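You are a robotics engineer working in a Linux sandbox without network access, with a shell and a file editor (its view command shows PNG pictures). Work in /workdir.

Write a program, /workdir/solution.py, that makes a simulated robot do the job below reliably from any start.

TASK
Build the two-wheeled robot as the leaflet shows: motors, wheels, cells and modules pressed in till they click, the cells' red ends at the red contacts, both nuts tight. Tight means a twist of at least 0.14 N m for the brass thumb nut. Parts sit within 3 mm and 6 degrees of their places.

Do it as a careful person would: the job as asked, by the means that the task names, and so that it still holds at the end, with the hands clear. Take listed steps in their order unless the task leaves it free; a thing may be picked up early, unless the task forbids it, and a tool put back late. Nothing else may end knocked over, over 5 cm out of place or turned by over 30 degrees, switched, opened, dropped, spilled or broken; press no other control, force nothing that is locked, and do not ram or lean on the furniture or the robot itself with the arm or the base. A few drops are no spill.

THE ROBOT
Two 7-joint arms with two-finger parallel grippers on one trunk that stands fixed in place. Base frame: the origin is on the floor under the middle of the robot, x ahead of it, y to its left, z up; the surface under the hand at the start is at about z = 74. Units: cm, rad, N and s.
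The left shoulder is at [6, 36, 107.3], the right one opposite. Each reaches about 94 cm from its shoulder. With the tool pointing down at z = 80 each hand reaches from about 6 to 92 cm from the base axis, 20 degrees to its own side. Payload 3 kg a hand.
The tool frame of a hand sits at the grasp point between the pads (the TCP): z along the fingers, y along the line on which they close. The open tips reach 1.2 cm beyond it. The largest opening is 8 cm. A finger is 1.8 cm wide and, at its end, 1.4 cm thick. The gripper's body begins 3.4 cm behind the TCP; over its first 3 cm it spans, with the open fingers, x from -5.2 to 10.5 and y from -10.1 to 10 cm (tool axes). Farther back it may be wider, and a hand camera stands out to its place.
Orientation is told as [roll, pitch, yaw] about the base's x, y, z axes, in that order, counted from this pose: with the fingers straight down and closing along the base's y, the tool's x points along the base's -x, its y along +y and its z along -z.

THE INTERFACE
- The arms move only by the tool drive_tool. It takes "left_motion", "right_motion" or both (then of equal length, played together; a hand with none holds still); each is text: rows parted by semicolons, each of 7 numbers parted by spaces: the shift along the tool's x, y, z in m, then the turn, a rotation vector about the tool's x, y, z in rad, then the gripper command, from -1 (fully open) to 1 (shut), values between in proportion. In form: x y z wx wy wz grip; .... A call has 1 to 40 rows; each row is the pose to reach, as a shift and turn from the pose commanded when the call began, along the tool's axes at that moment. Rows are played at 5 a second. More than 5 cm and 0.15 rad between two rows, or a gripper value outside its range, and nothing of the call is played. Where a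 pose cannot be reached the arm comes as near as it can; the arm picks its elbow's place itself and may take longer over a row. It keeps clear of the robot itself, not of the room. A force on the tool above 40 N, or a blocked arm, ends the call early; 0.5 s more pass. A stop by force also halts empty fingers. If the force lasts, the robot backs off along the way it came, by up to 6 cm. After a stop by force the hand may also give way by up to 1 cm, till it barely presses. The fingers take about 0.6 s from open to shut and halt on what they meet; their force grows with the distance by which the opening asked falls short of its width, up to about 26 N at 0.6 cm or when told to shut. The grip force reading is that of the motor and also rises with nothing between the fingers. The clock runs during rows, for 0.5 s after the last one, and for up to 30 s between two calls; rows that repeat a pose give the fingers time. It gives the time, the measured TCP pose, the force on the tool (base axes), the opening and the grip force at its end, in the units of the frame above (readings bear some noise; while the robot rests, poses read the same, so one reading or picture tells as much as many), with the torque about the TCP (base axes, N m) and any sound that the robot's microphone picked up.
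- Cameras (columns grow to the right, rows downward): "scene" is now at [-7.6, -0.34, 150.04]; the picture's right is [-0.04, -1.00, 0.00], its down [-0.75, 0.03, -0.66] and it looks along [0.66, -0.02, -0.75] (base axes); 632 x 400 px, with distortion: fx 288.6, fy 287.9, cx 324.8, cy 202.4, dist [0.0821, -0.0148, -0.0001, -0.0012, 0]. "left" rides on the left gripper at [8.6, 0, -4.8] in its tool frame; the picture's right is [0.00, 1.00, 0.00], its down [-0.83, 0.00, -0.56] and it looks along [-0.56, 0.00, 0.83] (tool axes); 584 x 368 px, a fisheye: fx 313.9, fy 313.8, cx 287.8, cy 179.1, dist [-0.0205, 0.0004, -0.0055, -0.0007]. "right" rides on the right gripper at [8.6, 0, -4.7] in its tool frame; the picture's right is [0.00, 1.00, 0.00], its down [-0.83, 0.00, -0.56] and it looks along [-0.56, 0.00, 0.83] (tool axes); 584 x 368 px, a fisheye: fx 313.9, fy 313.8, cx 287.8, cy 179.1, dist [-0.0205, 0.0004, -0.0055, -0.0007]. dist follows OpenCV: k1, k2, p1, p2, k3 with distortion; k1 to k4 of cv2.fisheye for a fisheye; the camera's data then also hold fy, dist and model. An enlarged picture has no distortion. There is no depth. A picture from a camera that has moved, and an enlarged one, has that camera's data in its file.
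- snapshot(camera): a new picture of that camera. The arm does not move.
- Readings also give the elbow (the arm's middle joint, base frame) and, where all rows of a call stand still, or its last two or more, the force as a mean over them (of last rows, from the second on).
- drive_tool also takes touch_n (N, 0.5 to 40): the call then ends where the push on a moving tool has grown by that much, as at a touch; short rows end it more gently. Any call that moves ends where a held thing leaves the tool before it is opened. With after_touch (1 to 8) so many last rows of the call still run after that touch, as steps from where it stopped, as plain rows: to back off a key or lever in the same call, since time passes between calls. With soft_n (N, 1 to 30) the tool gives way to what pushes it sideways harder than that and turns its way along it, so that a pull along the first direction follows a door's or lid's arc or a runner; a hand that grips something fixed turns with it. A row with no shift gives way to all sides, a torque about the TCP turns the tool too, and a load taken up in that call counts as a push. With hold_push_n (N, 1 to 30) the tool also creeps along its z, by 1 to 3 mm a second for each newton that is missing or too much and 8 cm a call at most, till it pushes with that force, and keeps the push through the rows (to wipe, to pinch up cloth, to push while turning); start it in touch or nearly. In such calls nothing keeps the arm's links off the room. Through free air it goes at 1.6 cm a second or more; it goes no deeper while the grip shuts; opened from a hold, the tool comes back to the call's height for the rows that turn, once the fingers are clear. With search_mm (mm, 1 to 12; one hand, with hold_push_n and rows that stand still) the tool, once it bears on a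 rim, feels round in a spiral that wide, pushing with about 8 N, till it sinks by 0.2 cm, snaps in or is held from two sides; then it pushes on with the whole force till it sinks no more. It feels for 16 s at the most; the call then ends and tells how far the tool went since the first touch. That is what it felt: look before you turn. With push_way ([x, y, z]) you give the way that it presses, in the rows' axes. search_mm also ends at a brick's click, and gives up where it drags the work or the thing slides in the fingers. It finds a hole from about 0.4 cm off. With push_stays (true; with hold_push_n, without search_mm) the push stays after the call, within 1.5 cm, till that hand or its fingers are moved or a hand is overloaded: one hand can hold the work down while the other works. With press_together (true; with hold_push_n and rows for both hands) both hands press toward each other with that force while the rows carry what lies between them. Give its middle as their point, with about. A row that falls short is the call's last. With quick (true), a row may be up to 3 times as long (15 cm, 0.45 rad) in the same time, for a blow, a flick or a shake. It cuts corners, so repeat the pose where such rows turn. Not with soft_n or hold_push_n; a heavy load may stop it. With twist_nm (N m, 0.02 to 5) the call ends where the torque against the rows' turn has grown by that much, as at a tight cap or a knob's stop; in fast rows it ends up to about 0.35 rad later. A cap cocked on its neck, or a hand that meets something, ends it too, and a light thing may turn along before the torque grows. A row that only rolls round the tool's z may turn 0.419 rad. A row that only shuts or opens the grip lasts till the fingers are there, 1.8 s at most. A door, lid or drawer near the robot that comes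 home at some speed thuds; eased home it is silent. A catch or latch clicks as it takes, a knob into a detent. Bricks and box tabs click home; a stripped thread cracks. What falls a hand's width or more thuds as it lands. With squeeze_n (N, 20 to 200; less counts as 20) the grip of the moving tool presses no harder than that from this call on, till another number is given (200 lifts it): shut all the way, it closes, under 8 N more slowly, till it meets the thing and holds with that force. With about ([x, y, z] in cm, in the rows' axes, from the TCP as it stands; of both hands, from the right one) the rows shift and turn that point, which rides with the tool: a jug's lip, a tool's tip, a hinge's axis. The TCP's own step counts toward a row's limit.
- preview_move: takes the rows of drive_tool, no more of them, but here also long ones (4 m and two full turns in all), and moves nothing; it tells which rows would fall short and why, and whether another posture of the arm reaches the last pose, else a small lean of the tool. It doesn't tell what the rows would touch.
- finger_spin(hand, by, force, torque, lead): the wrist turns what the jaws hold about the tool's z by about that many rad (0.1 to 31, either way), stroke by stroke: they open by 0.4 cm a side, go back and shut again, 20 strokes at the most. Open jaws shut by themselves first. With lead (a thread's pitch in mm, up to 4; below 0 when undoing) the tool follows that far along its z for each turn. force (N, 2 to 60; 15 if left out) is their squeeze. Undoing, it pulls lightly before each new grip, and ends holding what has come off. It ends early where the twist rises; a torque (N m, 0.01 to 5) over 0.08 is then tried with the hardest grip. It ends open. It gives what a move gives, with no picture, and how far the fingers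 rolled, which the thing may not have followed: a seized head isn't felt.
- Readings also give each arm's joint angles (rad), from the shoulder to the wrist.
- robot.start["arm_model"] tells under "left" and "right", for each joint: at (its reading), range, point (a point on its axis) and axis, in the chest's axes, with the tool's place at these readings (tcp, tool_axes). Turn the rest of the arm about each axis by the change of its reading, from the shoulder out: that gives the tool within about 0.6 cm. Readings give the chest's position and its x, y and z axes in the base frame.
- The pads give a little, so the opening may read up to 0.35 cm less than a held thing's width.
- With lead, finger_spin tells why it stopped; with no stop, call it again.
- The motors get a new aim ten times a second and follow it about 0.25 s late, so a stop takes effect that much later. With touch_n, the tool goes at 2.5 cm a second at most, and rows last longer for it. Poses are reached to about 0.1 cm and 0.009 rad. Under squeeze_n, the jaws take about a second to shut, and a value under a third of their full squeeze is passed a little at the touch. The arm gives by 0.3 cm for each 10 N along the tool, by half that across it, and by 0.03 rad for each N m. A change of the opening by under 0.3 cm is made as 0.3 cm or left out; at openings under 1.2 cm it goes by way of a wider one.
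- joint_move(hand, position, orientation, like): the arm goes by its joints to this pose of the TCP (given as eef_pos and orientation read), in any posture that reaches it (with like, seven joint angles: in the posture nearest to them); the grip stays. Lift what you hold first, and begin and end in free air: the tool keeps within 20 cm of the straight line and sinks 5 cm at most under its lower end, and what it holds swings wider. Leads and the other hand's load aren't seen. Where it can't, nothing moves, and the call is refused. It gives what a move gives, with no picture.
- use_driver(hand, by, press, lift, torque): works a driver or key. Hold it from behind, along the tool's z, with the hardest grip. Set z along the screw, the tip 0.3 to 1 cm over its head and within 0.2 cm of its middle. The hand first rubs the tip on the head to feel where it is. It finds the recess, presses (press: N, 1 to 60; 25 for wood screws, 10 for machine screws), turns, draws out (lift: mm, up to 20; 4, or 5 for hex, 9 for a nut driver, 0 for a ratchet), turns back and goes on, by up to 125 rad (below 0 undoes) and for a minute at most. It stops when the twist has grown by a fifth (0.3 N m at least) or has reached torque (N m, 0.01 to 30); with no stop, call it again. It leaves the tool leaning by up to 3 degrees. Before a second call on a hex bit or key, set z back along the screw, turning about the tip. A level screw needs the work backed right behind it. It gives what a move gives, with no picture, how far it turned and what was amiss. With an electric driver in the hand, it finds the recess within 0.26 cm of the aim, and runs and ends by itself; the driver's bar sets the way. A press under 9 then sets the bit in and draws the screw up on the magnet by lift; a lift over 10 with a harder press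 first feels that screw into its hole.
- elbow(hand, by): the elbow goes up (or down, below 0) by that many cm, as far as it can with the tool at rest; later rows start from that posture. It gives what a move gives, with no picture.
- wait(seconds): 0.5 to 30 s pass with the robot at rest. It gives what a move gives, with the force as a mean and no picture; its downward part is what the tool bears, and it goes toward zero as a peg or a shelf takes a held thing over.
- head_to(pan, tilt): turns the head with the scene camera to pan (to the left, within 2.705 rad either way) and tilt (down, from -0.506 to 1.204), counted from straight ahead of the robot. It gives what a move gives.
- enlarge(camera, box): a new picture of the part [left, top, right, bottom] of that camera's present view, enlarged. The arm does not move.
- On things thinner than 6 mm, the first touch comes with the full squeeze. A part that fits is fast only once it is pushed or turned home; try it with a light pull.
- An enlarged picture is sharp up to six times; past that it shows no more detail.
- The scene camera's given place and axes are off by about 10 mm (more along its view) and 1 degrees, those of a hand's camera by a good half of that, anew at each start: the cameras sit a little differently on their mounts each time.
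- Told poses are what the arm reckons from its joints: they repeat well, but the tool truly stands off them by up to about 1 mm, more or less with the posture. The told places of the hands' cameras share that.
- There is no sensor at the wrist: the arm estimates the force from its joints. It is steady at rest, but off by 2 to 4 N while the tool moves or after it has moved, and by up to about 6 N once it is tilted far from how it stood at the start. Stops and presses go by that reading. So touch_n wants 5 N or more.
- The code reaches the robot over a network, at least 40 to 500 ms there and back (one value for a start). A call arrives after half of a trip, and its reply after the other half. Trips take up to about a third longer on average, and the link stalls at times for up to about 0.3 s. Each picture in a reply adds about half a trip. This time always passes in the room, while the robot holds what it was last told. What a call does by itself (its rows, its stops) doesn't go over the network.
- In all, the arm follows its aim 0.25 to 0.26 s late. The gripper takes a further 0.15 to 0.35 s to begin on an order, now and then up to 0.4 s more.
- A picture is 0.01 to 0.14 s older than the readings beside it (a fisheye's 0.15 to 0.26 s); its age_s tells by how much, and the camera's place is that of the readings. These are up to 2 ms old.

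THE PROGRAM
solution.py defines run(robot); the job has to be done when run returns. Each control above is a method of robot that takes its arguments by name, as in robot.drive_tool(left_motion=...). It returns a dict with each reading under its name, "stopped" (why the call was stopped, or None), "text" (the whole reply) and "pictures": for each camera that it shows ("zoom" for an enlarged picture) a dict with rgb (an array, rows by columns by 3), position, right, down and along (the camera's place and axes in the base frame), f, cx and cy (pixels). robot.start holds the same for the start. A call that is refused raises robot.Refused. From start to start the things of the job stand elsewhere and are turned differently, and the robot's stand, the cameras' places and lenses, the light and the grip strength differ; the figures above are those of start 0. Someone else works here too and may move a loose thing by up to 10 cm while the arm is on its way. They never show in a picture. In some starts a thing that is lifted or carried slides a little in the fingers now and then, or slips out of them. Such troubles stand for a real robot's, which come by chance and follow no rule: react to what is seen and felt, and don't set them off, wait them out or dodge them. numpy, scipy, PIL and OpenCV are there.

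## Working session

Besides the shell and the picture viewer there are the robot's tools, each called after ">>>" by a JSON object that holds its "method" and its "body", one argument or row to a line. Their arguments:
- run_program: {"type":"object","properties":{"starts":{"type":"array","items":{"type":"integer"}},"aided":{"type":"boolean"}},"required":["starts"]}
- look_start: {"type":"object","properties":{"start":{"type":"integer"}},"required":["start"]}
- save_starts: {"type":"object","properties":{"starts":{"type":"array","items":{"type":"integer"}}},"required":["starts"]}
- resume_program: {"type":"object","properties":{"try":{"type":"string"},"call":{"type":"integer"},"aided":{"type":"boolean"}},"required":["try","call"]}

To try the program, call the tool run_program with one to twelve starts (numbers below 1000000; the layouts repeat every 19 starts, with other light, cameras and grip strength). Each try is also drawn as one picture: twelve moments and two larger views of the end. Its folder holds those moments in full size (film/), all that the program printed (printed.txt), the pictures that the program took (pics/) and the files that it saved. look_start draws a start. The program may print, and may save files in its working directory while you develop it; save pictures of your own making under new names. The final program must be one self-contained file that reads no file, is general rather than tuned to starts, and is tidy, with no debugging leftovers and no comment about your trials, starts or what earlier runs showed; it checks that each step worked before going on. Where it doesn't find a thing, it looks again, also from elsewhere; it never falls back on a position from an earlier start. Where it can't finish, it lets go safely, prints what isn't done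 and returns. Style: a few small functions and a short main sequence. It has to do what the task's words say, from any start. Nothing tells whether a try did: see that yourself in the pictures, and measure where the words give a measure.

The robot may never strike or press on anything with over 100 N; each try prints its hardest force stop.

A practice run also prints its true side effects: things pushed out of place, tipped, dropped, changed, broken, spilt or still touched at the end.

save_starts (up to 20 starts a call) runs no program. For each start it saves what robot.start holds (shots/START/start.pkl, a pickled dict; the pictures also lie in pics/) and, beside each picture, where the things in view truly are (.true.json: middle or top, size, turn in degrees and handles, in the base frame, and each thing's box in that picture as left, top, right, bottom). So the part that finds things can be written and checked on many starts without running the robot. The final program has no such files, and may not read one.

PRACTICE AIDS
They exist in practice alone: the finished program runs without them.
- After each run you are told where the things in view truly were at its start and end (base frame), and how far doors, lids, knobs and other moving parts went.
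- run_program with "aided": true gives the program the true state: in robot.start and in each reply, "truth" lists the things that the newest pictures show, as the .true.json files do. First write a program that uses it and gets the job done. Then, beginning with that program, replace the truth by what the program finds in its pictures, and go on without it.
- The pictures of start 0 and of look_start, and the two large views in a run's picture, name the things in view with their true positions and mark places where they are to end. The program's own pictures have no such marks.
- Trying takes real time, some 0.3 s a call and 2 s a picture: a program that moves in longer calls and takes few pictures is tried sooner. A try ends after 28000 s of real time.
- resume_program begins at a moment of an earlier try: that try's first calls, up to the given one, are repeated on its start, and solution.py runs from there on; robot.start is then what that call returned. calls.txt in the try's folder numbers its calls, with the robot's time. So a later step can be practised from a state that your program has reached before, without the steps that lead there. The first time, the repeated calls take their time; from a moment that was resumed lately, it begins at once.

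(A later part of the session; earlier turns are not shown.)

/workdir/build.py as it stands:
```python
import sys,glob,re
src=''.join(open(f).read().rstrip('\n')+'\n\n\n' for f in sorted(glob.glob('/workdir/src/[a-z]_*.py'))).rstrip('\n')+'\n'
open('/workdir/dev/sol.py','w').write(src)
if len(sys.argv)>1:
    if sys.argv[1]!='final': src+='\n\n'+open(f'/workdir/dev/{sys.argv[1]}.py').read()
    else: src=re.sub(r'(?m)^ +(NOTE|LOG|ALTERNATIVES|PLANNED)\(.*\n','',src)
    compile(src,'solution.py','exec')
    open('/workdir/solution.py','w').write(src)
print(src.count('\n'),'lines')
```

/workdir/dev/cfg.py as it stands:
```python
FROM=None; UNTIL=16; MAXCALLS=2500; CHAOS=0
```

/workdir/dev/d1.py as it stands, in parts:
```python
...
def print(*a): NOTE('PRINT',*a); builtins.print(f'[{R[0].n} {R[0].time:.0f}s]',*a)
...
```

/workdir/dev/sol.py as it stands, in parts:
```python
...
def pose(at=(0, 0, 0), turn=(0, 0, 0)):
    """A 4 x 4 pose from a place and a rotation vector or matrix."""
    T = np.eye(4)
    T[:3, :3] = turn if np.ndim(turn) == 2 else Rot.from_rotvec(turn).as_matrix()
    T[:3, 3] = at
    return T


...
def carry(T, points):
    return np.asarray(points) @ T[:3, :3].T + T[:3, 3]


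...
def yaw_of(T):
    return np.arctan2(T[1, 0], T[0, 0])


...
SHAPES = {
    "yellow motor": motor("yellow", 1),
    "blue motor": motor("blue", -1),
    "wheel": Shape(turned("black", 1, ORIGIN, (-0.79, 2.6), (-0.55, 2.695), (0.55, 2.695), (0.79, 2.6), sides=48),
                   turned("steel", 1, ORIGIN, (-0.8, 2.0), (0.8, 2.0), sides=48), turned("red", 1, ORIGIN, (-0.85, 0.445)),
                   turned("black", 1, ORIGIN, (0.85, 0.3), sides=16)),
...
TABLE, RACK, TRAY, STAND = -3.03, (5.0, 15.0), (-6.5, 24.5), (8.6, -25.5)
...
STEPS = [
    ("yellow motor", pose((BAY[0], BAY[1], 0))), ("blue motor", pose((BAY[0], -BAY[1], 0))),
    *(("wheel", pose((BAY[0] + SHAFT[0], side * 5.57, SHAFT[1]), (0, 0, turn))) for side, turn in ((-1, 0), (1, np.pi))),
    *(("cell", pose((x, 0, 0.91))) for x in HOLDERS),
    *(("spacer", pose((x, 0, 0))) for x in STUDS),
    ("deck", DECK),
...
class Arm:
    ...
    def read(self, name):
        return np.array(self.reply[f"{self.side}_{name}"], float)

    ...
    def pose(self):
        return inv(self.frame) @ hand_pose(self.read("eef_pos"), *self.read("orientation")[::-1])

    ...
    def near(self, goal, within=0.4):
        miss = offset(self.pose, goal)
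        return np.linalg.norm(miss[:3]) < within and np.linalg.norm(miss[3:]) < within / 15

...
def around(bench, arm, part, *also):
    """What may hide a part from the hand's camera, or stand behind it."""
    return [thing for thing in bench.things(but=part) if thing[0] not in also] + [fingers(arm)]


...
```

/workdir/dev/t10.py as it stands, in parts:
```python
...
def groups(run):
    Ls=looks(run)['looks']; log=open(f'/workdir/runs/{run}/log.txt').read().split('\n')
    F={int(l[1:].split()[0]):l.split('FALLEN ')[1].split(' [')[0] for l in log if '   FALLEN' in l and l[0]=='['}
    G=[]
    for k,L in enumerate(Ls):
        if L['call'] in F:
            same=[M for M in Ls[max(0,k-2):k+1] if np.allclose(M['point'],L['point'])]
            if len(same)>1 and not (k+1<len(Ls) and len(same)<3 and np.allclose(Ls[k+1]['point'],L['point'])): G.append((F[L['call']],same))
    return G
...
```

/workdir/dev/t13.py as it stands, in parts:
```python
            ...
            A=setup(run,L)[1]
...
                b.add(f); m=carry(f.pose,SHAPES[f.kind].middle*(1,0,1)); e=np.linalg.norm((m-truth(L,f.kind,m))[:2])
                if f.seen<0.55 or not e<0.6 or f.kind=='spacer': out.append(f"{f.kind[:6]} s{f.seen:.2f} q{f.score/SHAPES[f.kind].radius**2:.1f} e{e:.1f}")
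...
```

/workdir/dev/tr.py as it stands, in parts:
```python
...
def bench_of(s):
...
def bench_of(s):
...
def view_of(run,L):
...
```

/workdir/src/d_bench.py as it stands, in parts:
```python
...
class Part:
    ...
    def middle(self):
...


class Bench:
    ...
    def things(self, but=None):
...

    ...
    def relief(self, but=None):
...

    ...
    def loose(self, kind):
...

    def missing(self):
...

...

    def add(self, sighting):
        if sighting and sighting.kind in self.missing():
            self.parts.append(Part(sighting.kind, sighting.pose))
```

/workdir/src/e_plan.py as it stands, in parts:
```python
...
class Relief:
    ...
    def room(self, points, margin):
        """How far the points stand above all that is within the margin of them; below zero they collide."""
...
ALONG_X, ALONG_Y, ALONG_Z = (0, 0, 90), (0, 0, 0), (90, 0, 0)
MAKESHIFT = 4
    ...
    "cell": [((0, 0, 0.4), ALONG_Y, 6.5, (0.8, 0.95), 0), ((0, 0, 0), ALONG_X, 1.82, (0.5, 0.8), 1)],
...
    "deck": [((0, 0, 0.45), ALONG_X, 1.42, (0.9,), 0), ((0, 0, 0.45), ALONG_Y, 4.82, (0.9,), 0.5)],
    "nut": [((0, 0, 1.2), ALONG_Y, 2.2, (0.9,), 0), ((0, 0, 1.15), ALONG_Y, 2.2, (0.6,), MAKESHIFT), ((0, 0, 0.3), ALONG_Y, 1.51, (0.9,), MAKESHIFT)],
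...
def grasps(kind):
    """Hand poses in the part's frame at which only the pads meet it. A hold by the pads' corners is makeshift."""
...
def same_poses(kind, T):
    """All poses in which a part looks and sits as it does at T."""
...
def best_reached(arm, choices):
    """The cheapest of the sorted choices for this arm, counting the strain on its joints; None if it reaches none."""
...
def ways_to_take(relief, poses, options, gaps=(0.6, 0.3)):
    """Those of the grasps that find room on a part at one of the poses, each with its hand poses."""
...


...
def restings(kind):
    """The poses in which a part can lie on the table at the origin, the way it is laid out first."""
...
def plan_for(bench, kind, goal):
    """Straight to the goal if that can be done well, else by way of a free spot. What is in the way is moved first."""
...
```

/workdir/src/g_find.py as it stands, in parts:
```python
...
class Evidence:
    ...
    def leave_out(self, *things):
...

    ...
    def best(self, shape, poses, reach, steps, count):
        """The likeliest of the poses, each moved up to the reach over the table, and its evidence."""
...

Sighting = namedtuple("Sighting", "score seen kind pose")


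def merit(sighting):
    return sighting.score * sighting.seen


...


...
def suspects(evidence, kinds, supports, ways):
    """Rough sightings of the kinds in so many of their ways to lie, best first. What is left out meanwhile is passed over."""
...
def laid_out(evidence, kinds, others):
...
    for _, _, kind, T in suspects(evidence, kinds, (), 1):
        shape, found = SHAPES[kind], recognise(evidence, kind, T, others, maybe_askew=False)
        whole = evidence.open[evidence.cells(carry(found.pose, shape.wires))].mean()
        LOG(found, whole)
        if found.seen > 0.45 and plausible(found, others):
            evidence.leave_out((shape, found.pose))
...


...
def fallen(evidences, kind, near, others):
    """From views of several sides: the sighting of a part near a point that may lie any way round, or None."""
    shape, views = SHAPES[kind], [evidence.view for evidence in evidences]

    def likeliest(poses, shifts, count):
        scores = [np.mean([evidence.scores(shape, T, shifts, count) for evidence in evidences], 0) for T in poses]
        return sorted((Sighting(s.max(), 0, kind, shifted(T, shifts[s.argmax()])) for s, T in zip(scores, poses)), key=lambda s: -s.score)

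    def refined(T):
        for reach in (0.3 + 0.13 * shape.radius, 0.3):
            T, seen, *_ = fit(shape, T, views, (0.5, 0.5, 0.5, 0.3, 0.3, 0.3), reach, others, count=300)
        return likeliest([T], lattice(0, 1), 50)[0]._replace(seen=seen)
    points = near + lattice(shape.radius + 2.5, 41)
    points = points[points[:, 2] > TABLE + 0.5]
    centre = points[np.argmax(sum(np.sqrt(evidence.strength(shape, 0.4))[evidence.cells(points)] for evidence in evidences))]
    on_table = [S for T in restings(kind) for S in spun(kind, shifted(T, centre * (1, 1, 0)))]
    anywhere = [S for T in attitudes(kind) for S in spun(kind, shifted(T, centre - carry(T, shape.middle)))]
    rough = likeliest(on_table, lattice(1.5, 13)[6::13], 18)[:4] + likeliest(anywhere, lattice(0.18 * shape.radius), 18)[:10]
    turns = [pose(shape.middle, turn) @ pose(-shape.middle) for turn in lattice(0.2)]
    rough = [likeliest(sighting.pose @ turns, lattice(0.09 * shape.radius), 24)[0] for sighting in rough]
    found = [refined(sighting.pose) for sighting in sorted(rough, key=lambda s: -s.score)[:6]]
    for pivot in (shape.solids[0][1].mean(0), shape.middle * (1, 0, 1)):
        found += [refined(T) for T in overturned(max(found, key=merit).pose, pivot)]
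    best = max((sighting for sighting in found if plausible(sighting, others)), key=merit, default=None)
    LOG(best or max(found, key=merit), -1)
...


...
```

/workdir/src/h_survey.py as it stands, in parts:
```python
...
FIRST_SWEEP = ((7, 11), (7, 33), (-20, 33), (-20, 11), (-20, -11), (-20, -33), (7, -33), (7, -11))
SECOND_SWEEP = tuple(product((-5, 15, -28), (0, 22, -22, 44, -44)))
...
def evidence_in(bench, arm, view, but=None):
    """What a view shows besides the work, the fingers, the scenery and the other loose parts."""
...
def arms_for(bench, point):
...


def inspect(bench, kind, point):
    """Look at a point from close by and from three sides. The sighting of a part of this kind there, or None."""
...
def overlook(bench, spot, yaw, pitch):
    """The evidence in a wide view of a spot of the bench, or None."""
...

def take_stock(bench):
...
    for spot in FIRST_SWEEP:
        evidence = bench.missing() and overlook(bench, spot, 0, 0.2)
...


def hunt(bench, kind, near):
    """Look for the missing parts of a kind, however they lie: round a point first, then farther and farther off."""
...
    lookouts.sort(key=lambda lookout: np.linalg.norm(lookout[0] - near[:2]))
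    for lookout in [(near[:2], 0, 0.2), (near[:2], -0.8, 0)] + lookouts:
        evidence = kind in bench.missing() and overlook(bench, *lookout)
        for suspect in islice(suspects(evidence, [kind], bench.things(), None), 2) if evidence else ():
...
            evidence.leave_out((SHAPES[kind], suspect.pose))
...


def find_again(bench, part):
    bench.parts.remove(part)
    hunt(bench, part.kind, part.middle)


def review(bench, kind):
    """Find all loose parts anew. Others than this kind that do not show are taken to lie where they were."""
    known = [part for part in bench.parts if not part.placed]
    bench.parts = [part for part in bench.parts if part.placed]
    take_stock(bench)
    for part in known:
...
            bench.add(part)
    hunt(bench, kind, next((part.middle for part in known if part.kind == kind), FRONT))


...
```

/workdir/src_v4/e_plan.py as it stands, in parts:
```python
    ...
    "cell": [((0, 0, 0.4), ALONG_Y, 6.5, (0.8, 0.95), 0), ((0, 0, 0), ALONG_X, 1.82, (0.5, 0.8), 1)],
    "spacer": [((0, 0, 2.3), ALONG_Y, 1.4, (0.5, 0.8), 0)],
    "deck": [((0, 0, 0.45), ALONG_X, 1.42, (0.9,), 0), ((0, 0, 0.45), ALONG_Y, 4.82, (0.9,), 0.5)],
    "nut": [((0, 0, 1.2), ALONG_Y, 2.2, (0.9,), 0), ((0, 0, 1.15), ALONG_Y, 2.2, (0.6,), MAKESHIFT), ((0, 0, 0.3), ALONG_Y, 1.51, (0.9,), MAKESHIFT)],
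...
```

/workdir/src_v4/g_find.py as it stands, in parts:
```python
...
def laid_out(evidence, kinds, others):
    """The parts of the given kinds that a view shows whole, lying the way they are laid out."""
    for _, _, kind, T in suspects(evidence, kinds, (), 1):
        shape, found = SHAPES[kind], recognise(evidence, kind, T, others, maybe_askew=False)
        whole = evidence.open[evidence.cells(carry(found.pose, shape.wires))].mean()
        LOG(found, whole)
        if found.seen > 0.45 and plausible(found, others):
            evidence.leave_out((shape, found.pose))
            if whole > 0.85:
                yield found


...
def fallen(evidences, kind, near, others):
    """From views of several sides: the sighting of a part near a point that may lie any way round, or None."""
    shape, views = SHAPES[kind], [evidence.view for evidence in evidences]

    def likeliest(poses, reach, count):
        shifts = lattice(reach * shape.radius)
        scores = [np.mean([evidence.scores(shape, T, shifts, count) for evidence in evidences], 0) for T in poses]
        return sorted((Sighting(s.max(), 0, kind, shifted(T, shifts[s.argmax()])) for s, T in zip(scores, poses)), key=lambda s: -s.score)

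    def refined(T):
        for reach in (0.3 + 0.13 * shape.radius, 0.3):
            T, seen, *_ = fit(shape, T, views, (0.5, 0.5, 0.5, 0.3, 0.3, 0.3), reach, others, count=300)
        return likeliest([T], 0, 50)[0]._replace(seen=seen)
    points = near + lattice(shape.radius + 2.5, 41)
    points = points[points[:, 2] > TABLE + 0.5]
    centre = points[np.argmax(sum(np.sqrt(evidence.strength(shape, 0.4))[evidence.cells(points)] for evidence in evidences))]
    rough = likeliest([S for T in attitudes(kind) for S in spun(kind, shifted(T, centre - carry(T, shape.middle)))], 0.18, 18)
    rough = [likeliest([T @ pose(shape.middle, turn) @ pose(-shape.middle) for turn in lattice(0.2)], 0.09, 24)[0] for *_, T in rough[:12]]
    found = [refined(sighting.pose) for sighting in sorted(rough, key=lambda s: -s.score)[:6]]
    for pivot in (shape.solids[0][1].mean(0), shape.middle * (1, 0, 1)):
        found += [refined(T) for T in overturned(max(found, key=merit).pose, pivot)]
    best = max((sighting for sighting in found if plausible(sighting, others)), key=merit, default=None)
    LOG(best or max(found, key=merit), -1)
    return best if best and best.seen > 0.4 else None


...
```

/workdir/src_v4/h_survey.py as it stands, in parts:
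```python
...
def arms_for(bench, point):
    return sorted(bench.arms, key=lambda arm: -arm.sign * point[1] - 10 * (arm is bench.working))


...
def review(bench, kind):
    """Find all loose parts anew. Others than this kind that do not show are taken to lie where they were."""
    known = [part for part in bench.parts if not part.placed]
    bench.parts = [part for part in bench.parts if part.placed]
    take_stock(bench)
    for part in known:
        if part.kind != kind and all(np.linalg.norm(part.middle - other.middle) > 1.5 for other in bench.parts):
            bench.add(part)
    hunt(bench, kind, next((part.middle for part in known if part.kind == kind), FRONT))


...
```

```bash
cd /workdir && python - <<'E'
def sub(path,old,new):
    s=open(path).read(); assert s.count(old)==1,(path,old,s.count(old)); open(path,'w').write(s.replace(old,new))
G='src/g_find.py'; H='src/h_survey.py'
sub(G,'''    """The parts of the given kinds that a view shows whole, lying the way they are laid out."""''','''    """The parts of the given kinds that a view shows lying the way they are laid out, and whether it shows them whole."""''')
sub(G,'''            if whole > 0.85:
                yield found
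''','''            yield found, whole > 0.85
''')
sub(G,'return best if best and best.seen > 0.4 else None','return best if best and best.seen > 0.44 else None')
sub(G,'''Sighting = namedtuple("Sighting", "score seen kind pose")


def merit(sighting):
    return sighting.score * sighting.seen
''','''Sighting = namedtuple("Sighting", "score seen kind pose")


def merit(sighting):
    return sighting.score * sighting.seen


def middle_of(sighting):
    return carry(sighting.pose, SHAPES[sighting.kind].middle)
''')
s=open(H).read()
a=s.index('def take_stock('); b=s.index('def find_again(')
s=s[:a]+'''def take_stock(bench):
    """Look over the bench for the missing parts that lie the way they are laid out; closer at those only glimpsed."""
    glimpses = []
    for spot in FIRST_SWEEP:
        evidence = bench.missing() and overlook(bench, spot, 0, 0.2)
        for found, whole in laid_out(evidence, bench.missing(), around(bench, bench.working, None)) if evidence else ():
            (bench.add if whole else glimpses.append)(found)
    for found in sorted(glimpses, key=merit, reverse=True):
        if found.kind in bench.missing() and bench.vacant(middle_of(found)):
            bench.add(inspect(bench, found.kind, middle_of(found)))


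def hunt(bench, kind, near):
    """Look for the missing parts of a kind, however they lie: round a point first, then farther and farther off."""
    lookouts, tried = [(spot, 0, 0.2) for spot in FIRST_SWEEP] + [(spot, -0.6, 0) for spot in SECOND_SWEEP], []
    lookouts.sort(key=lambda lookout: np.linalg.norm(lookout[0] - near[:2]))
    for lookout in [(near[:2], 0, 0.2), (near[:2], -0.8, 0)] + lookouts:
        evidence = kind in bench.missing() and overlook(bench, *lookout)
        for suspect in islice(suspects(evidence, [kind], bench.things(), None), 2) if evidence else ():
            point = middle_of(suspect)
            evidence.leave_out((SHAPES[kind], suspect.pose))
            if kind in bench.missing() and all(np.linalg.norm(point - other) > 1.5 for other in tried):
                tried.append(point)
                bench.add(inspect(bench, kind, point))


'''+s[b:]
open(H,'w').write(s)
sub(H,'if part.kind != kind and all(np.linalg.norm(part.middle - other.middle) > 1.5 for other in bench.parts):','if part.kind != kind and bench.vacant(part.middle):')
sub(H,'''    return sorted(bench.arms, key=lambda arm: -arm.sign * point[1] - 10 * (arm is bench.working))
''','''    """The arms that need not reach far across for a point, the handier one first."""
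    arms = [arm for arm in bench.arms if arm.sign * (arm.frame[1, 3] + point[1]) > -22]
    return sorted(arms, key=lambda arm: -arm.sign * point[1] - 10 * (arm is bench.working))
''')
sub('src/d_bench.py','''    def add(self, sighting):''','''    def vacant(self, point):
        return all(np.linalg.norm(point - part.middle) > 1.5 for part in self.parts)

    def add(self, sighting):''')
sub('src/e_plan.py','''    "spacer": [((0, 0, 2.3), ALONG_Y, 1.4, (0.5, 0.8), 0)],
''','''    "spacer": [((0, 0, 2.3), ALONG_Y, 1.4, (0.5, 0.8), 0), ((0, 0, 1.6), ALONG_Y, 1.4, (0.85,), MAKESHIFT),
               ((0.3, 0, 1.4), ALONG_Z, 2.8, (0.85,), MAKESHIFT)],
''')
sub('dev/t10.py',"for l in log if 'FALLEN' in l}","for l in log if '   FALLEN' in l and l[0]=='['}")
sub('dev/t13.py',"for f in laid_out(evidence_in(b,A,view_of(run,L)),b.missing(),around(b,A,None)):\n","for f,whole in laid_out(evidence_in(b,A,view_of(run,L)),b.missing(),around(b,A,None)):\n                if not whole: continue\n")
E
python build.py; cd dev; cat > t14.py <<'E'
# Monte Carlo: can a part that lies anywhere on the table near the work be taken?
from tr import *
def state(rng):
    s=rng.integers(19); k=rng.integers(16); b=bench_of(s)
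    for kind,goal in STEPS[:k]: q=b.loose(kind)[0]; q.pose=goal; q.placed=True
    kind,goal=STEPS[k]; part=b.loose(kind)[0]; relief=b.relief(but=part)
    while True:
        R=restings(kind); T=R[rng.integers(len(R))]; T=pose((rng.uniform(-18,20),rng.uniform(-18,18),0),(0,0,rng.uniform(0,6.3)))@T
        if relief.room(carry(T,part.shape.wires)*(1,1,0)+(0,0,TABLE+0.1),0.1)>0: break
    part.pose=T
    for o in b.loose(kind)[1:]: b.parts.remove(o)
    return s,k,b,part,goal
if __name__=='__main__':
    bad=[]; t=time.time()
    for i in range(int(sys.argv[1]),int(sys.argv[2])):
        s,k,b,part,goal=state(np.random.default_rng(i)); relief=b.relief(but=part)
        takes=ways_to_take(relief,same_poses(part.kind,part.pose),grasps(part.kind))
        if not any(best_reached(a,p) for g,p in takes[:40] for a in b.arms):
            p=plan_for(b,part.kind,goal); bad.append(p is None)
            print(i,k,part.kind,part.middle.round(1),part.pose[2,:3].round(1),round(np.degrees(yaw_of(part.pose))),len(takes),p and round(p.cost),flush=True)
    print(len(bad),sum(bad),f'{time.time()-t:.0f}s')
E
(python t10.py 027_start49 027_start39 027_start38 027_start50 027_start56 > /tmp/a.txt 2>&1 & python t14.py 0 200 > /tmp/b.txt 2>&1; wait); cat /tmp/a.txt /tmp/b.txt
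```

```text
1765 lines
27 49 247 spacer 3 OK s0.72 q1.7 [-19.  10.  -2.] e0.1 tilt 180 0 8s
27 49 261 spacer 3 no s0.00 q-0.3 [-4.  6. -0.] e5.7 tilt 103 0 5s
27 49 277 spacer 3 no s0.26 q1.9 [-40.  -0.  -3.] e23.1 tilt 92 0 7s
27 49 283 spacer 3 no s0.14 q1.6 [-40.  -8.  -2.] e27.8 tilt 56 0 7s
27 49 295 spacer 3 no s0.14 q1.9 [-41.  11.  -2.] e21.5 tilt 86 0 9s
27 49 315 spacer 3 no s0.22 q0.5 [-31. -21.  -3.] e33.5 tilt 115 0 7s
27 39 263 spacer 3 OK s0.59 q1.9 [ 7.  8. -2.] e0.1 tilt 89 90 11s
27 38 163 cell 3 OK s0.74 q2.8 [12. 31. -2.] e0.2 tilt 162 0 11s
27 50 64 yellow 3 OK s0.71 q2.6 [-16.  -2.  -2.] e0.1 tilt 1 0 10s
27 50 86 yellow 3 OK s0.73 q2.6 [-21.   8.  -2.] e0.1 tilt 1 0 10s
27 50 529 sensor 3 OK s0.76 q4.6 [-21.   6.  -2.] e0.1 tilt 90 90 12s
27 56 504 sensor 3 OK s0.75 q4.5 [-19. -10.  -2.] e0.1 tilt 90 90 8s
27 56 518 sensor 3 OK s0.73 q4.5 [-12.  -9.  -2.] e0.1 tilt 90 90 9s
1 8 deck [-12.5  16.2   3.2] [1. 0. 0.] 113 0 None
6 8 deck [-13.3 -16.1   3.2] [1. 0. 0.] -53 0 None
9 13 buzzer [ 4.9 10.  -2.2] [0.  0.9 0.4] -102 0 None
16 9 nut [-14.4  -5.5  -1.9] [ 0.1 -1.   0. ] -128 0 33
21 12 driver [19.3 -2.8 -1.9] [-1.   0.  -0.3] -139 0 37
39 8 deck [ 12.1 -12.6   1.4] [ 0. -1.  0.] 83 0 None
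47 11 screen [ -0.3 -14.3  -1.9] [0.  0.9 0.4] -11 0 None
57 10 nut [14.  -5.7 -1.9] [ 0.1 -1.   0. ] 150 0 31
62 9 nut [11.7 -7.6 -2. ] [-0.9  0.1  0.4] -101 0 35
63 8 deck [-11.1  -4.5   1.4] [0. 1. 0.] 121 0 None
67 6 spacer [ 1.5 -7.3 -2.3] [-0.4  0.9 -0. ] -122 0 40
76 12 driver [ 7.9  8.  -2. ] [ 0.  -0.9  0.5] 28 0 38
82 15 controller [-9.7 17.3 -2.1] [-0.7  0.   0.7] 147 0 37
85 0 yellow motor [12.1 -9.7 -2. ] [-0.3 -1.  -0. ] -135 0 None
95 8 deck [  0.1 -12.2   3.2] [-1.  0.  0.] -79 0 None
99 8 deck [ 3.6 -7.7  1.4] [ 0. -1.  0.] -160 0 None
101 15 controller [11.8  3.3 -2.1] [-0.7  0.   0.7] 106 0 None
105 10 nut [-14.3   0.2  -1.9] [ 0.1 -1.   0. ] 151 0 33
109 8 deck [-10.6 -12.5   3.2] [-1.  0.  0.] -178 0 None
115 11 screen [-13.5   4.5  -1.9] [0.  0.9 0.4] 148 0 38
119 15 controller [ 13.1 -12.8  -2.2] [0.7 0.  0.8] -87 0 34
120 13 buzzer [ -4.9 -11.   -2.2] [0.  0.9 0.4] -158 0 None
122 13 buzzer [ -3.7 -10.5  -2.1] [0. 0. 1.] -63 0 38
124 12 driver [18.8  8.9 -1.9] [-0.9  0.   0.4] -123 0 None
135 8 deck [-11.   14.7  -2.6] [-0.  0. -1.] 2 0 None
154 9 nut [-10.2 -10.8  -2. ] [-0.9  0.1  0.4] -24 0 35
160 8 deck [-14.1  14.   -2.6] [-0.  0. -1.] -45 0 None
166 11 screen [17.6 -5.9 -1.6] [ 0.   1.  -0.2] -13 0 None
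169 7 spacer [-0.5  7.5 -2.3] [-0.4  0.9 -0. ] 95 0 38
170 12 driver [14.6 16.7 -1.9] [-1.   0.  -0.3] -113 0 38
180 9 nut [  3.  -10.5  -2. ] [-0.9  0.1  0.4] 73 0 32
186 8 deck [ 12.3 -10.8   1.4] [0. 1. 0.] -171 0 None
190 8 deck [-15.9   8.4  -2.6] [-0.  0. -1.] -154 0 None
193 8 deck [ 16.4 -17.3   3.2] [1. 0. 0.] -93 0 None
194 13 buzzer [18.3 -7.1 -2.2] [0.  0.9 0.4] 111 0 None
198 12 driver [-14.7   2.5  -1.9] [0.8 0.  0.5] -77 0 38
36 20 221s
```

```bash
cd /workdir && python build.py final && grep -nE "NOTE|LOG\(|ALTERNATIVES|PLANNED|open\(" solution.py; cp solution.py final_v1.py
```

```text
1754 lines
```

>>> {"method": "run_program", "body": {
  "starts": [59,60,61,62,63,64,65,66,76,87]
}}

```text
start 59: the program ran to its end; ended at 2069 s after 752 calls; force stops 0; side effects: none; picture: runs/028_start59/film.png
truly, at the start (base frame, cm): tall spacer middle [43.5, 25.3, 75.4], turned -129.0 degrees; tall spacer middle [78.9, 4.3, 75.4], turned 114.0 degrees; carrier deck middle [75.5, -25.1, 75.7], turned -95.0 degrees; yellow drive motor middle [54.3, 12.1, 75.1], turned 75.0 degrees; drive wheel middle [71.5, 14.0, 77.0], turned 90.0 degrees; blue drive motor middle [59.5, -14.4, 75.1], turned -163.0 degrees; drive wheel middle [71.5, -16.0, 77.0], turned 90.0 degrees; long battery cell middle [38.9, 12.5, 74.9], turned 116.0 degrees; long battery cell middle [68.0, 22.6, 74.9], turned 129.0 degrees; brass thumb nut middle [63.5, 10.4, 74.8], turned 22.0 degrees; brass thumb nut middle [87.9, 25.4, 74.8], turned -64.0 degrees; buzzer module middle [79.2, -2.0, 74.9], turned 39.0 degrees; main controller module middle [44.3, -30.4, 74.6], turned 150.0 degrees; motor driver module middle [55.9, -29.5, 75.0], turned 179.0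 degrees; screen module middle [53.5, -18.7, 74.6], turned -44.0 degrees; distance sensor middle [49.5, -1.2, 74.8], turned 154.0 degrees
truly, at the end (base frame, cm): tall spacer middle [61.6, -0.9, 78.5], turned 154.0 degrees; tall spacer middle [67.4, -1.1, 78.5], turned 36.0 degrees; carrier deck middle [64.5, -1.0, 80.4], turned -90.0 degrees; yellow drive motor middle [64.6, 2.4, 78.2], turned -90.0 degrees; drive wheel middle [62.5, 4.5, 78.2], turned 179.0 degrees; blue drive motor middle [64.6, -4.4, 78.2], turned -90.0 degrees; drive wheel middle [62.5, -6.6, 78.2], turned 0.0 degrees; long battery cell middle [72.8, -1.0, 78.0], turned -90.0 degrees; long battery cell middle [69.7, -1.0, 78.0], turned -90.0 degrees; brass thumb nut middle [67.4, -1.0, 80.9], turned -112.0 degrees; brass thumb nut middle [61.6, -1.0, 80.9], turned 98.0 degrees; buzzer module middle [61.2, -4.2, 81.0], turned -90.0 degrees; main controller module middle [64.6, -1.0, 80.8], turned -90.0 degrees; motor driver module middle [68.9, 2.0, 81.1], turned -90.0 degrees; screen module middle [68.9, -3.8, 80.8], turned -90.0 degrees; distance sensor middle [59.3, -1.0, 81.6], turned -89.0 degrees
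wheel: it slipped out of the fingers
cell: it has slid too far in the fingers
deck: it slipped out of the fingers
nut: it slipped out of the fingers

start 60: the program ran to its end; ended at 1800 s after 758 calls; force stops 0; side effects: none; picture: runs/028_start60/film.png
truly, at the start (base frame, cm): tall spacer middle [67.9, 16.1, 75.4], turned 94.0 degrees; tall spacer middle [52.9, 30.0, 75.4], turned -72.0 degrees; carrier deck middle [75.7, -31.4, 75.7], turned -85.0 degrees; yellow drive motor middle [47.1, -5.0, 75.1], turned 110.0 degrees; drive wheel middle [71.5, 9.0, 77.0], turned 90.0 degrees; blue drive motor middle [67.8, -15.2, 75.1], turned -100.0 degrees; drive wheel middle [71.5, -21.0, 77.0], turned 90.0 degrees; long battery cell middle [60.4, 8.8, 74.9], turned -177.0 degrees; long battery cell middle [73.9, 17.0, 74.9], turned -167.0 degrees; brass thumb nut middle [82.4, 9.1, 74.8], turned -71.0 degrees; brass thumb nut middle [83.3, 24.1, 74.8], turned -65.0 degrees; buzzer module middle [80.8, -8.0, 74.9], turned 65.0 degrees; main controller module middle [45.9, -32.7, 74.6], turned 118.0 degrees; motor driver module middle [53.7, -27.7, 75.0], turned -105.0 degrees; screen module middle [77.8, -13.8, 74.6], turned -172.0 degrees; distance sensor middle [60.0, -15.6, 74.8], turned 112.0 degrees
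truly, at the end (base frame, cm): tall spacer middle [67.3, -6.0, 78.5], turned 28.0 degrees; tall spacer middle [61.6, -6.1, 78.5], turned -146.0 degrees; carrier deck middle [64.4, -6.0, 80.4], turned -90.0 degrees; yellow drive motor middle [64.6, -2.6, 78.2], turned -90.0 degrees; drive wheel middle [62.5, -0.5, 78.2], turned 6.0 degrees; blue drive motor middle [64.6, -9.4, 78.2], turned -90.0 degrees; drive wheel middle [62.5, -11.6, 78.2], turned 4.0 degrees; long battery cell middle [69.7, -6.0, 78.0], turned -90.0 degrees; long battery cell middle [72.8, -6.0, 78.0], turned -90.0 degrees; brass thumb nut middle [61.6, -6.0, 80.9], turned -71.0 degrees; brass thumb nut middle [67.4, -6.0, 80.9], turned 73.0 degrees; buzzer module middle [61.1, -9.2, 81.0], turned -89.0 degrees; main controller module middle [64.5, -6.0, 80.8], turned -90.0 degrees; motor driver module middle [68.8, -3.0, 81.1], turned -90.0 degrees; screen module middle [68.8, -8.8, 80.8], turned -89.0 degrees; distance sensor middle [59.2, -6.0, 81.6], turned -89.0 degrees
cell: it slipped out of the fingers
cell: it is not where it was
nut: it slipped out of the fingers
screen: the right arm finds no way
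sensor: it slipped out of the fingers
sensor: it slipped out of the fingers

start 61: the program ran to its end; ended at 1329 s after 520 calls; force stops 0; side effects: none; picture: runs/028_start61/film.png
truly, at the start (base frame, cm): tall spacer middle [48.8, 18.6, 75.4], turned 168.0 degrees; tall spacer middle [78.2, 25.7, 75.4], turned -82.0 degrees; carrier deck middle [67.5, -24.7, 75.5], turned -96.0 degrees; yellow drive motor middle [58.7, 11.8, 75.1], turned 52.0 degrees; drive wheel middle [66.5, 14.0, 77.0], turned 90.0 degrees; blue drive motor middle [44.2, -4.4, 75.1], turned -171.0 degrees; drive wheel middle [66.5, -16.0, 77.0], turned 90.0 degrees; long battery cell middle [44.1, 28.5, 74.9], turned 3.0 degrees; long battery cell middle [54.0, 32.8, 74.9], turned 93.0 degrees; brass thumb nut middle [66.2, 20.1, 74.8], turned 56.0 degrees; brass thumb nut middle [61.4, 28.7, 74.8], turned -32.0 degrees; buzzer module middle [78.1, -8.1, 74.9], turned -2.0 degrees; main controller module middle [40.9, -13.0, 74.6], turned 81.0 degrees; motor driver module middle [49.3, -16.9, 75.0], turned 34.0 degrees; screen module middle [52.0, -22.8, 74.6], turned 42.0 degrees; distance sensor middle [36.3, -28.4, 74.8], turned 103.0 degrees
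truly, at the end (base frame, cm): tall spacer middle [62.4, -1.1, 78.5], turned 83.0 degrees; tall spacer middle [56.6, -1.0, 78.5], turned -161.0 degrees; carrier deck middle [59.3, -1.1, 80.4], turned -91.0 degrees; yellow drive motor middle [59.6, 2.4, 78.2], turned -90.0 degrees; drive wheel middle [57.5, 4.6, 78.2], turned 178.0 degrees; blue drive motor middle [59.6, -4.4, 78.2], turned -90.0 degrees; drive wheel middle [57.5, -6.6, 78.2], turned 179.0 degrees; long battery cell middle [64.7, -1.0, 78.0], turned -90.0 degrees; long battery cell middle [67.8, -1.0, 78.0], turned -90.0 degrees; brass thumb nut middle [62.4, -1.0, 80.9], turned 50.0 degrees; brass thumb nut middle [56.6, -1.0, 80.9], turned -43.0 degrees; buzzer module middle [56.0, -4.2, 81.0], turned -91.0 degrees; main controller module middle [59.4, -1.1, 80.8], turned -90.0 degrees; motor driver module middle [63.8, 1.9, 81.1], turned -90.0 degrees; screen module middle [63.7, -3.9, 80.8], turned -90.0 degrees; distance sensor middle [54.2, -1.0, 81.6], turned -92.0 degrees
yellow motor: it is not where it was

start 62: the program ran to its end; ended at 8314 s after 2892 calls; force stops 1, the hardest at 66 N; side effects: none; picture: runs/028_start62/film.png
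truly, at the start (base frame, cm): tall spacer middle [78.6, -13.5, 75.4], turned 159.0 degrees; tall spacer middle [57.9, 6.8, 75.4], turned -129.0 degrees; carrier deck middle [70.6, -25.1, 75.7], turned -94.0 degrees; yellow drive motor middle [37.5, 5.3, 75.1], turned -121.0 degrees; drive wheel middle [66.5, 14.0, 77.0], turned 90.0 degrees; blue drive motor middle [56.7, -14.6, 75.1], turned 115.0 degrees; drive wheel middle [66.5, -16.0, 77.0], turned 90.0 degrees; long battery cell middle [40.9, 30.0, 74.9], turned -113.0 degrees; long battery cell middle [46.6, 5.5, 74.9], turned -59.0 degrees; brass thumb nut middle [78.5, 16.6, 74.8], turned -35.0 degrees; brass thumb nut middle [79.1, 30.5, 74.8], turned -104.0 degrees; buzzer module middle [76.1, -7.3, 74.9], turned 43.0 degrees; main controller module middle [38.3, -18.7, 74.6], turned -119.0 degrees; motor driver module middle [45.4, -29.5, 75.0], turned -96.0 degrees; screen module middle [51.4, -22.6, 74.6], turned -54.0 degrees; distance sensor middle [41.4, -4.7, 74.8], turned -60.0 degrees
truly, at the end (base frame, cm): tall spacer middle [56.6, -0.9, 78.5], turned -126.0 degrees; tall spacer middle [29.2, 12.6, 74.7], turned -1.0 degrees; carrier deck middle [70.6, -25.1, 75.7], turned -94.0 degrees; yellow drive motor middle [59.6, 2.4, 78.2], turned -90.0 degrees; drive wheel middle [57.5, 4.6, 78.2], turned 177.0 degrees; blue drive motor middle [59.6, -4.4, 78.2], turned -90.0 degrees; drive wheel middle [57.5, -6.5, 78.2], turned 176.0 degrees; long battery cell middle [67.7, -1.0, 78.0], turned -90.0 degrees; long battery cell middle [64.7, -1.0, 78.0], turned -90.0 degrees; brass thumb nut middle [78.5, 16.6, 74.8], turned -35.0 degrees; brass thumb nut middle [79.1, 30.5, 74.8], turned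 -104.0 degrees; buzzer module middle [76.1, -7.3, 74.9], turned 43.0 degrees; main controller module middle [38.3, -18.7, 74.6], turned -119.0 degrees; motor driver module middle [45.4, -29.5, 75.0], turned -96.0 degrees; screen module middle [51.4, -22.6, 74.6], turned -54.0 degrees; distance sensor middle [41.4, -4.7, 74.8], turned -60.0 degrees
blue motor: it slipped out of the fingers
cell: it slipped out of the fingers
spacer: it is not where it was
spacer: it is not found
spacer: it is not found
spacer: it is not found
spacer: it is not found
spacer: it is not found
spacer: it is not found
spacer: it is not where it was
spacer: it is not found
spacer: it is not found
spacer: it is not found
spacer: it is not found
spacer: it is not found
spacer: it is not found
spacer: it is not where it was
spacer: it is not where it was
spacer: it is not found
spacer: it is not found
spacer: it is not found
spacer: it is not found
Stopped: the spacer could not be mounted. Not done: spacer, deck, nut, nut, screen, driver, buzzer, sensor, controller.

start 63: the program ran to its end; ended at 1571 s after 614 calls; force stops 0; side effects: none; picture: runs/028_start63/film.png
truly, at the start (base frame, cm): tall spacer middle [76.3, 46.0, 75.4], turned -45.0 degrees; tall spacer middle [81.0, 43.6, 75.4], turned -41.0 degrees; carrier deck middle [75.3, -18.0, 75.7], turned -76.0 degrees; yellow drive motor middle [55.0, 20.1, 75.1], turned -148.0 degrees; drive wheel middle [71.5, 24.0, 77.0], turned 90.0 degrees; blue drive motor middle [49.9, 4.9, 75.1], turned -35.0 degrees; drive wheel middle [71.5, -6.0, 77.0], turned 90.0 degrees; long battery cell middle [57.7, 33.5, 75.2], turned -90.0 degrees; long battery cell middle [73.7, 30.8, 74.9], turned -135.0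 degrees; brass thumb nut middle [80.9, 16.6, 74.8], turned -3.0 degrees; brass thumb nut middle [78.8, 38.8, 74.8], turned 156.0 degrees; buzzer module middle [78.7, -0.8, 74.9], turned 18.0 degrees; main controller module middle [49.5, -15.1, 74.6], turned -40.0 degrees; motor driver module middle [64.7, -28.5, 75.0], turned 65.0 degrees; screen module middle [60.8, -17.8, 74.6], turned -38.0 degrees; distance sensor middle [79.2, 4.6, 74.8], turned 29.0 degrees
truly, at the end (base frame, cm): tall spacer middle [61.5, 9.0, 78.5], turned -117.0 degrees; tall spacer middle [67.4, 9.0, 78.5], turned -120.0 degrees; carrier deck middle [64.4, 8.9, 80.4], turned -90.0 degrees; yellow drive motor middle [64.6, 12.4, 78.2], turned -90.0 degrees; drive wheel middle [62.5, 14.5, 78.2], turned 167.0 degrees; blue drive motor middle [64.6, 5.6, 78.2], turned -90.0 degrees; drive wheel middle [62.5, 3.4, 78.2], turned 179.0 degrees; long battery cell middle [72.8, 9.0, 78.0], turned -90.0 degrees; long battery cell middle [69.7, 9.0, 78.0], turned -91.0 degrees; brass thumb nut middle [61.6, 9.0, 80.9], turned 48.0 degrees; brass thumb nut middle [67.4, 9.0, 80.9], turned 116.0 degrees; buzzer module middle [61.1, 5.7, 81.0], turned -90.0 degrees; main controller module middle [64.5, 8.9, 80.8], turned -90.0 degrees; motor driver module middle [68.8, 11.9, 81.1], turned -90.0 degrees; screen module middle [68.8, 6.1, 80.8], turned -90.0 degrees; distance sensor middle [59.2, 8.9, 81.6], turned -90.0 degrees
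nut: it slipped out of the fingers
nut: it is not where it was
sensor: it is not seen in the fingers

start 64: the program ran to its end; ended at 1444 s after 635 calls; force stops 0; side effects: none; picture: runs/028_start64/film.png
truly, at the start (base frame, cm): tall spacer middle [75.2, 5.6, 75.4], turned 24.0 degrees; tall spacer middle [79.1, 5.1, 75.4], turned -58.0 degrees; carrier deck middle [70.2, -26.1, 75.7], turned -106.0 degrees; yellow drive motor middle [44.5, 3.2, 75.1], turned 108.0 degrees; drive wheel middle [66.5, 14.0, 77.0], turned 90.0 degrees; blue drive motor middle [54.6, -10.5, 75.1], turned -23.0 degrees; drive wheel middle [66.5, -16.0, 77.0], turned 90.0 degrees; long battery cell middle [52.7, 23.5, 75.2], turned -90.0 degrees; long battery cell middle [69.9, 31.8, 74.9], turned -149.0 degrees; brass thumb nut middle [72.2, 17.8, 74.8], turned 26.0 degrees; brass thumb nut middle [84.7, 26.7, 74.8], turned 85.0 degrees; buzzer module middle [68.3, -10.3, 74.9], turned 52.0 degrees; main controller module middle [51.6, -20.0, 74.6], turned -68.0 degrees; motor driver module middle [58.8, -29.2, 75.0], turned -14.0 degrees; screen module middle [49.3, -12.2, 74.6], turned -109.0 degrees; distance sensor middle [53.4, -31.0, 74.8], turned -172.0 degrees
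truly, at the end (base frame, cm): tall spacer middle [56.6, -1.0, 78.5], turned -46.0 degrees; tall spacer middle [62.4, -1.1, 78.5], turned -141.0 degrees; carrier deck middle [59.4, -1.0, 80.4], turned -90.0 degrees; yellow drive motor middle [59.6, 2.4, 78.2], turned -90.0 degrees; drive wheel middle [57.5, 4.6, 78.2], turned 12.0 degrees; blue drive motor middle [59.6, -4.4, 78.2], turned -90.0 degrees; drive wheel middle [57.5, -6.5, 78.2], turned 3.0 degrees; long battery cell middle [67.8, -1.0, 78.0], turned -90.0 degrees; long battery cell middle [64.7, -1.0, 78.0], turned -91.0 degrees; brass thumb nut middle [56.6, -1.0, 80.9], turned 14.0 degrees; brass thumb nut middle [62.4, -1.0, 80.9], turned 102.0 degrees; buzzer module middle [56.1, -4.2, 81.0], turned -90.0 degrees; main controller module middle [59.5, -1.0, 80.8], turned -90.0 degrees; motor driver module middle [63.8, 2.0, 81.1], turned -91.0 degrees; screen module middle [63.8, -3.8, 80.8], turned -90.0 degrees; distance sensor middle [54.2, -1.0, 81.6], turned -90.0 degrees
screen: it is not where it was

start 65: the program ran to its end; ended at 9066 s after 3166 calls; force stops 0; side effects: none; picture: runs/028_start65/film.png
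truly, at the start (base frame, cm): tall spacer middle [83.3, 22.3, 75.4], turned 98.0 degrees; tall spacer middle [47.6, 28.4, 75.4], turned 26.0 degrees; carrier deck middle [75.5, -22.3, 75.7], turned -99.0 degrees; yellow drive motor middle [56.8, 19.6, 75.1], turned 23.0 degrees; drive wheel middle [71.5, 19.0, 77.0], turned 90.0 degrees; blue drive motor middle [61.7, -6.6, 75.1], turned -142.0 degrees; drive wheel middle [71.5, -11.0, 77.0], turned 90.0 degrees; long battery cell middle [45.4, 15.3, 74.9], turned -144.0 degrees; long battery cell middle [65.9, 13.2, 74.9], turned 172.0 degrees; brass thumb nut middle [73.6, 27.7, 74.8], turned -165.0 degrees; brass thumb nut middle [87.1, 31.5, 74.8], turned 146.0 degrees; buzzer module middle [81.5, 2.4, 74.9], turned 56.0 degrees; main controller module middle [47.0, -30.4, 74.6], turned 53.0 degrees; motor driver module middle [68.8, -31.0, 75.0], turned -123.0 degrees; screen module middle [62.1, -14.6, 74.6], turned 48.0 degrees; distance sensor middle [63.3, 18.6, 74.8], turned 143.0 degrees
truly, at the end (base frame, cm): tall spacer middle [61.6, 4.0, 78.5], turned 10.0 degrees; tall spacer middle [46.3, 0.0, 74.7], turned -90.0 degrees; carrier deck middle [75.5, -22.3, 75.7], turned -99.0 degrees; yellow drive motor middle [64.6, 7.4, 78.2], turned -90.0 degrees; drive wheel middle [62.5, 9.6, 78.2], turned 1.0 degrees; blue drive motor middle [64.6, 0.6, 78.2], turned -90.0 degrees; drive wheel middle [62.5, -1.5, 78.2], turned 179.0 degrees; long battery cell middle [69.7, 4.0, 78.0], turned -90.0 degrees; long battery cell middle [72.8, 4.1, 78.0], turned -90.0 degrees; brass thumb nut middle [73.6, 27.7, 74.8], turned -165.0 degrees; brass thumb nut middle [87.1, 31.5, 74.8], turned 146.0 degrees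; buzzer module middle [81.5, 2.4, 74.9], turned 56.0 degrees; main controller module middle [47.0, -30.4, 74.6], turned 53.0 degrees; motor driver module middle [68.8, -31.0, 75.0], turned -123.0 degrees; screen module middle [62.1, -14.6, 74.6], turned 48.0 degrees; distance sensor middle [63.4, 18.6, 74.8], turned 143.0 degrees
spacer: it slipped out of the fingers
spacer: it is not found
spacer: it is not found
spacer: it is not found
spacer: it is not found
spacer: it is not found
spacer: it is not found
spacer: it is not found
spacer: it is not found
spacer: it is not found
spacer: it is not found
spacer: it is not found
spacer: it is not found
spacer: it is not found
spacer: it is not found
spacer: it is not found
spacer: it is not found
spacer: it is not found
spacer: it is not found
spacer: it is not found
Stopped: the spacer could not be mounted. Not done: spacer, deck, nut, nut, screen, driver, buzzer, sensor, controller.

start 66: the program ran to its end; ended at 1435 s after 602 calls; force stops 0; side effects: none; picture: runs/028_start66/film.png
truly, at the start (base frame, cm): tall spacer middle [79.9, 24.5, 75.4], turned 50.0 degrees; tall spacer middle [72.9, 14.0, 75.4], turned 19.0 degrees; carrier deck middle [80.0, -31.5, 75.7], turned -90.0 degrees; yellow drive motor middle [65.1, 8.2, 75.1], turned -178.0 degrees; drive wheel middle [76.5, 9.0, 77.0], turned 90.0 degrees; blue drive motor middle [66.4, -17.5, 75.1], turned -25.0 degrees; drive wheel middle [76.5, -21.0, 77.0], turned 90.0 degrees; long battery cell middle [44.7, 7.0, 74.9], turned 109.0 degrees; long battery cell middle [67.3, 18.5, 75.2], turned -90.0 degrees; brass thumb nut middle [79.1, 2.5, 74.8], turned -145.0 degrees; brass thumb nut middle [78.1, 14.7, 74.8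], turned 77.0 degrees; buzzer module middle [82.3, -15.7, 74.9], turned -119.0 degrees; main controller module middle [66.6, -28.5, 74.6], turned 67.0 degrees; motor driver module middle [75.2, -40.4, 75.0], turned -26.0 degrees; screen module middle [59.4, -28.0, 74.6], turned -14.0 degrees; distance sensor middle [52.7, -35.2, 74.8], turned 128.0 degrees
truly, at the end (base frame, cm): tall spacer middle [66.5, -6.0, 78.5], turned -26.0 degrees; tall spacer middle [72.3, -6.0, 78.5], turned -63.0 degrees; carrier deck middle [69.3, -6.0, 80.4], turned -91.0 degrees; yellow drive motor middle [69.6, -2.6, 78.2], turned -90.0 degrees; drive wheel middle [67.5, -0.5, 78.2], turned 180.0 degrees; blue drive motor middle [69.6, -9.4, 78.2], turned -90.0 degrees; drive wheel middle [67.5, -11.6, 78.2], turned 179.0 degrees; long battery cell middle [74.7, -6.0, 78.0], turned -91.0 degrees; long battery cell middle [77.8, -6.0, 78.0], turned -90.0 degrees; brass thumb nut middle [72.4, -6.0, 80.9], turned 114.0 degrees; brass thumb nut middle [66.6, -6.0, 80.9], turned 70.0 degrees; buzzer module middle [66.0, -9.2, 81.0], turned -90.0 degrees; main controller module middle [69.4, -6.1, 80.8], turned -90.0 degrees; motor driver module middle [73.8, -3.1, 81.1], turned -91.0 degrees; screen module middle [73.7, -8.9, 80.8], turned -91.0 degrees; distance sensor middle [64.2, -6.0, 81.6], turned -91.0 degrees
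blue motor: it slipped out of the fingers

start 76: the program ran to its end; ended at 1714 s after 626 calls; force stops 0; side effects: none; picture: runs/028_start76/film.png
truly, at the start (base frame, cm): tall spacer middle [81.4, 1.0, 75.4], turned 143.0 degrees; tall spacer middle [52.0, 11.6, 75.4], turned -16.0 degrees; carrier deck middle [77.7, -19.6, 75.5], turned -90.0 degrees; yellow drive motor middle [56.1, 17.9, 75.1], turned -102.0 degrees; drive wheel middle [71.5, 19.0, 77.0], turned 90.0 degrees; blue drive motor middle [47.5, -0.9, 75.1], turned -11.0 degrees; drive wheel middle [71.5, -11.0, 77.0], turned 90.0 degrees; long battery cell middle [46.4, 24.1, 74.9], turned -146.0 degrees; long battery cell middle [78.1, 35.3, 74.9], turned 161.0 degrees; brass thumb nut middle [75.6, 25.7, 74.8], turned -127.0 degrees; brass thumb nut middle [84.7, 35.8, 74.8], turned 134.0 degrees; buzzer module middle [64.5, -10.5, 74.9], turned -103.0 degrees; main controller module middle [50.8, -21.5, 74.6], turned 14.0 degrees; motor driver module middle [58.3, -24.6, 75.0], turned -61.0 degrees; screen module middle [63.9, -21.7, 74.6], turned -90.0 degrees; distance sensor middle [79.7, -10.7, 74.8], turned -103.0 degrees
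truly, at the end (base frame, cm): tall spacer middle [67.3, 4.0, 78.5], turned 45.0 degrees; tall spacer middle [61.6, 3.9, 78.5], turned -82.0 degrees; carrier deck middle [64.3, 4.0, 80.4], turned -90.0 degrees; yellow drive motor middle [64.6, 7.4, 78.2], turned -90.0 degrees; drive wheel middle [62.5, 9.5, 78.2], turned 0.0 degrees; blue drive motor middle [64.6, 0.6, 78.2], turned -90.0 degrees; drive wheel middle [62.5, -1.6, 78.2], turned 164.0 degrees; long battery cell middle [69.7, 4.0, 78.0], turned -91.0 degrees; long battery cell middle [72.8, 4.0, 78.0], turned -90.0 degrees; brass thumb nut middle [61.6, 4.0, 80.9], turned -134.0 degrees; brass thumb nut middle [67.4, 4.0, 80.9], turned 126.0 degrees; buzzer module middle [61.0, 0.8, 81.0], turned -90.0 degrees; main controller module middle [64.4, 4.0, 80.8], turned -90.0 degrees; motor driver module middle [68.7, 7.0, 81.1], turned -90.0 degrees; screen module middle [68.7, 1.2, 80.8], turned -90.0 degrees; distance sensor middle [59.2, 4.0, 81.6], turned -90.0 degrees
wheel: it slipped out of the fingers
cell: it slipped out of the fingers
buzzer: it is not where it was

start 87: the program ran to its end; ended at 1454 s after 557 calls; force stops 0; side effects: none; picture: runs/028_start87/film.png
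truly, at the start (base frame, cm): tall spacer middle [76.7, 29.4, 75.4], turned -33.0 degrees; tall spacer middle [42.3, 9.3, 75.4], turned -169.0 degrees; carrier deck middle [70.7, -26.7, 75.7], turned -88.0 degrees; yellow drive motor middle [52.4, 11.2, 75.1], turned 165.0 degrees; drive wheel middle [66.5, 14.0, 77.0], turned 90.0 degrees; blue drive motor middle [47.8, -0.5, 75.1], turned 147.0 degrees; drive wheel middle [66.5, -16.0, 77.0], turned 90.0 degrees; long battery cell middle [39.6, 17.6, 74.9], turned 18.0 degrees; long battery cell middle [45.1, 33.5, 74.9], turned 152.0 degrees; brass thumb nut middle [82.2, 24.8, 74.8], turned 108.0 degrees; brass thumb nut middle [68.7, 29.5, 74.8], turned -12.0 degrees; buzzer module middle [65.2, 6.3, 74.9], turned -168.0 degrees; main controller module middle [50.4, -27.5, 74.6], turned 19.0 degrees; motor driver module middle [51.2, -15.5, 75.0], turned 120.0 degrees; screen module middle [60.0, -17.3, 74.6], turned 32.0 degrees; distance sensor middle [30.3, -24.5, 74.8], turned 110.0 degrees
truly, at the end (base frame, cm): tall spacer middle [56.6, -1.1, 78.5], turned -117.0 degrees; tall spacer middle [62.4, -1.0, 78.5], turned 121.0 degrees; carrier deck middle [59.4, -1.0, 80.4], turned -90.0 degrees; yellow drive motor middle [59.6, 2.4, 78.2], turned -90.0 degrees; drive wheel middle [57.5, 4.5, 78.2], turned 179.0 degrees; blue drive motor middle [59.6, -4.4, 78.2], turned -90.0 degrees; drive wheel middle [57.5, -6.6, 78.2], turned 179.0 degrees; long battery cell middle [67.8, -1.0, 78.0], turned -90.0 degrees; long battery cell middle [64.7, -1.0, 78.0], turned -90.0 degrees; brass thumb nut middle [62.4, -1.0, 80.9], turned 174.0 degrees; brass thumb nut middle [56.6, -1.0, 80.9], turned -22.0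 degrees; buzzer module middle [56.0, -4.2, 81.0], turned -90.0 degrees; main controller module middle [59.5, -1.0, 80.8], turned -90.0 degrees; motor driver module middle [63.8, 1.9, 81.1], turned -90.0 degrees; screen module middle [63.8, -3.9, 80.8], turned -90.0 degrees; distance sensor middle [54.2, -1.0, 81.6], turned -90.0 degrees
cell: it slipped out of the fingers
```

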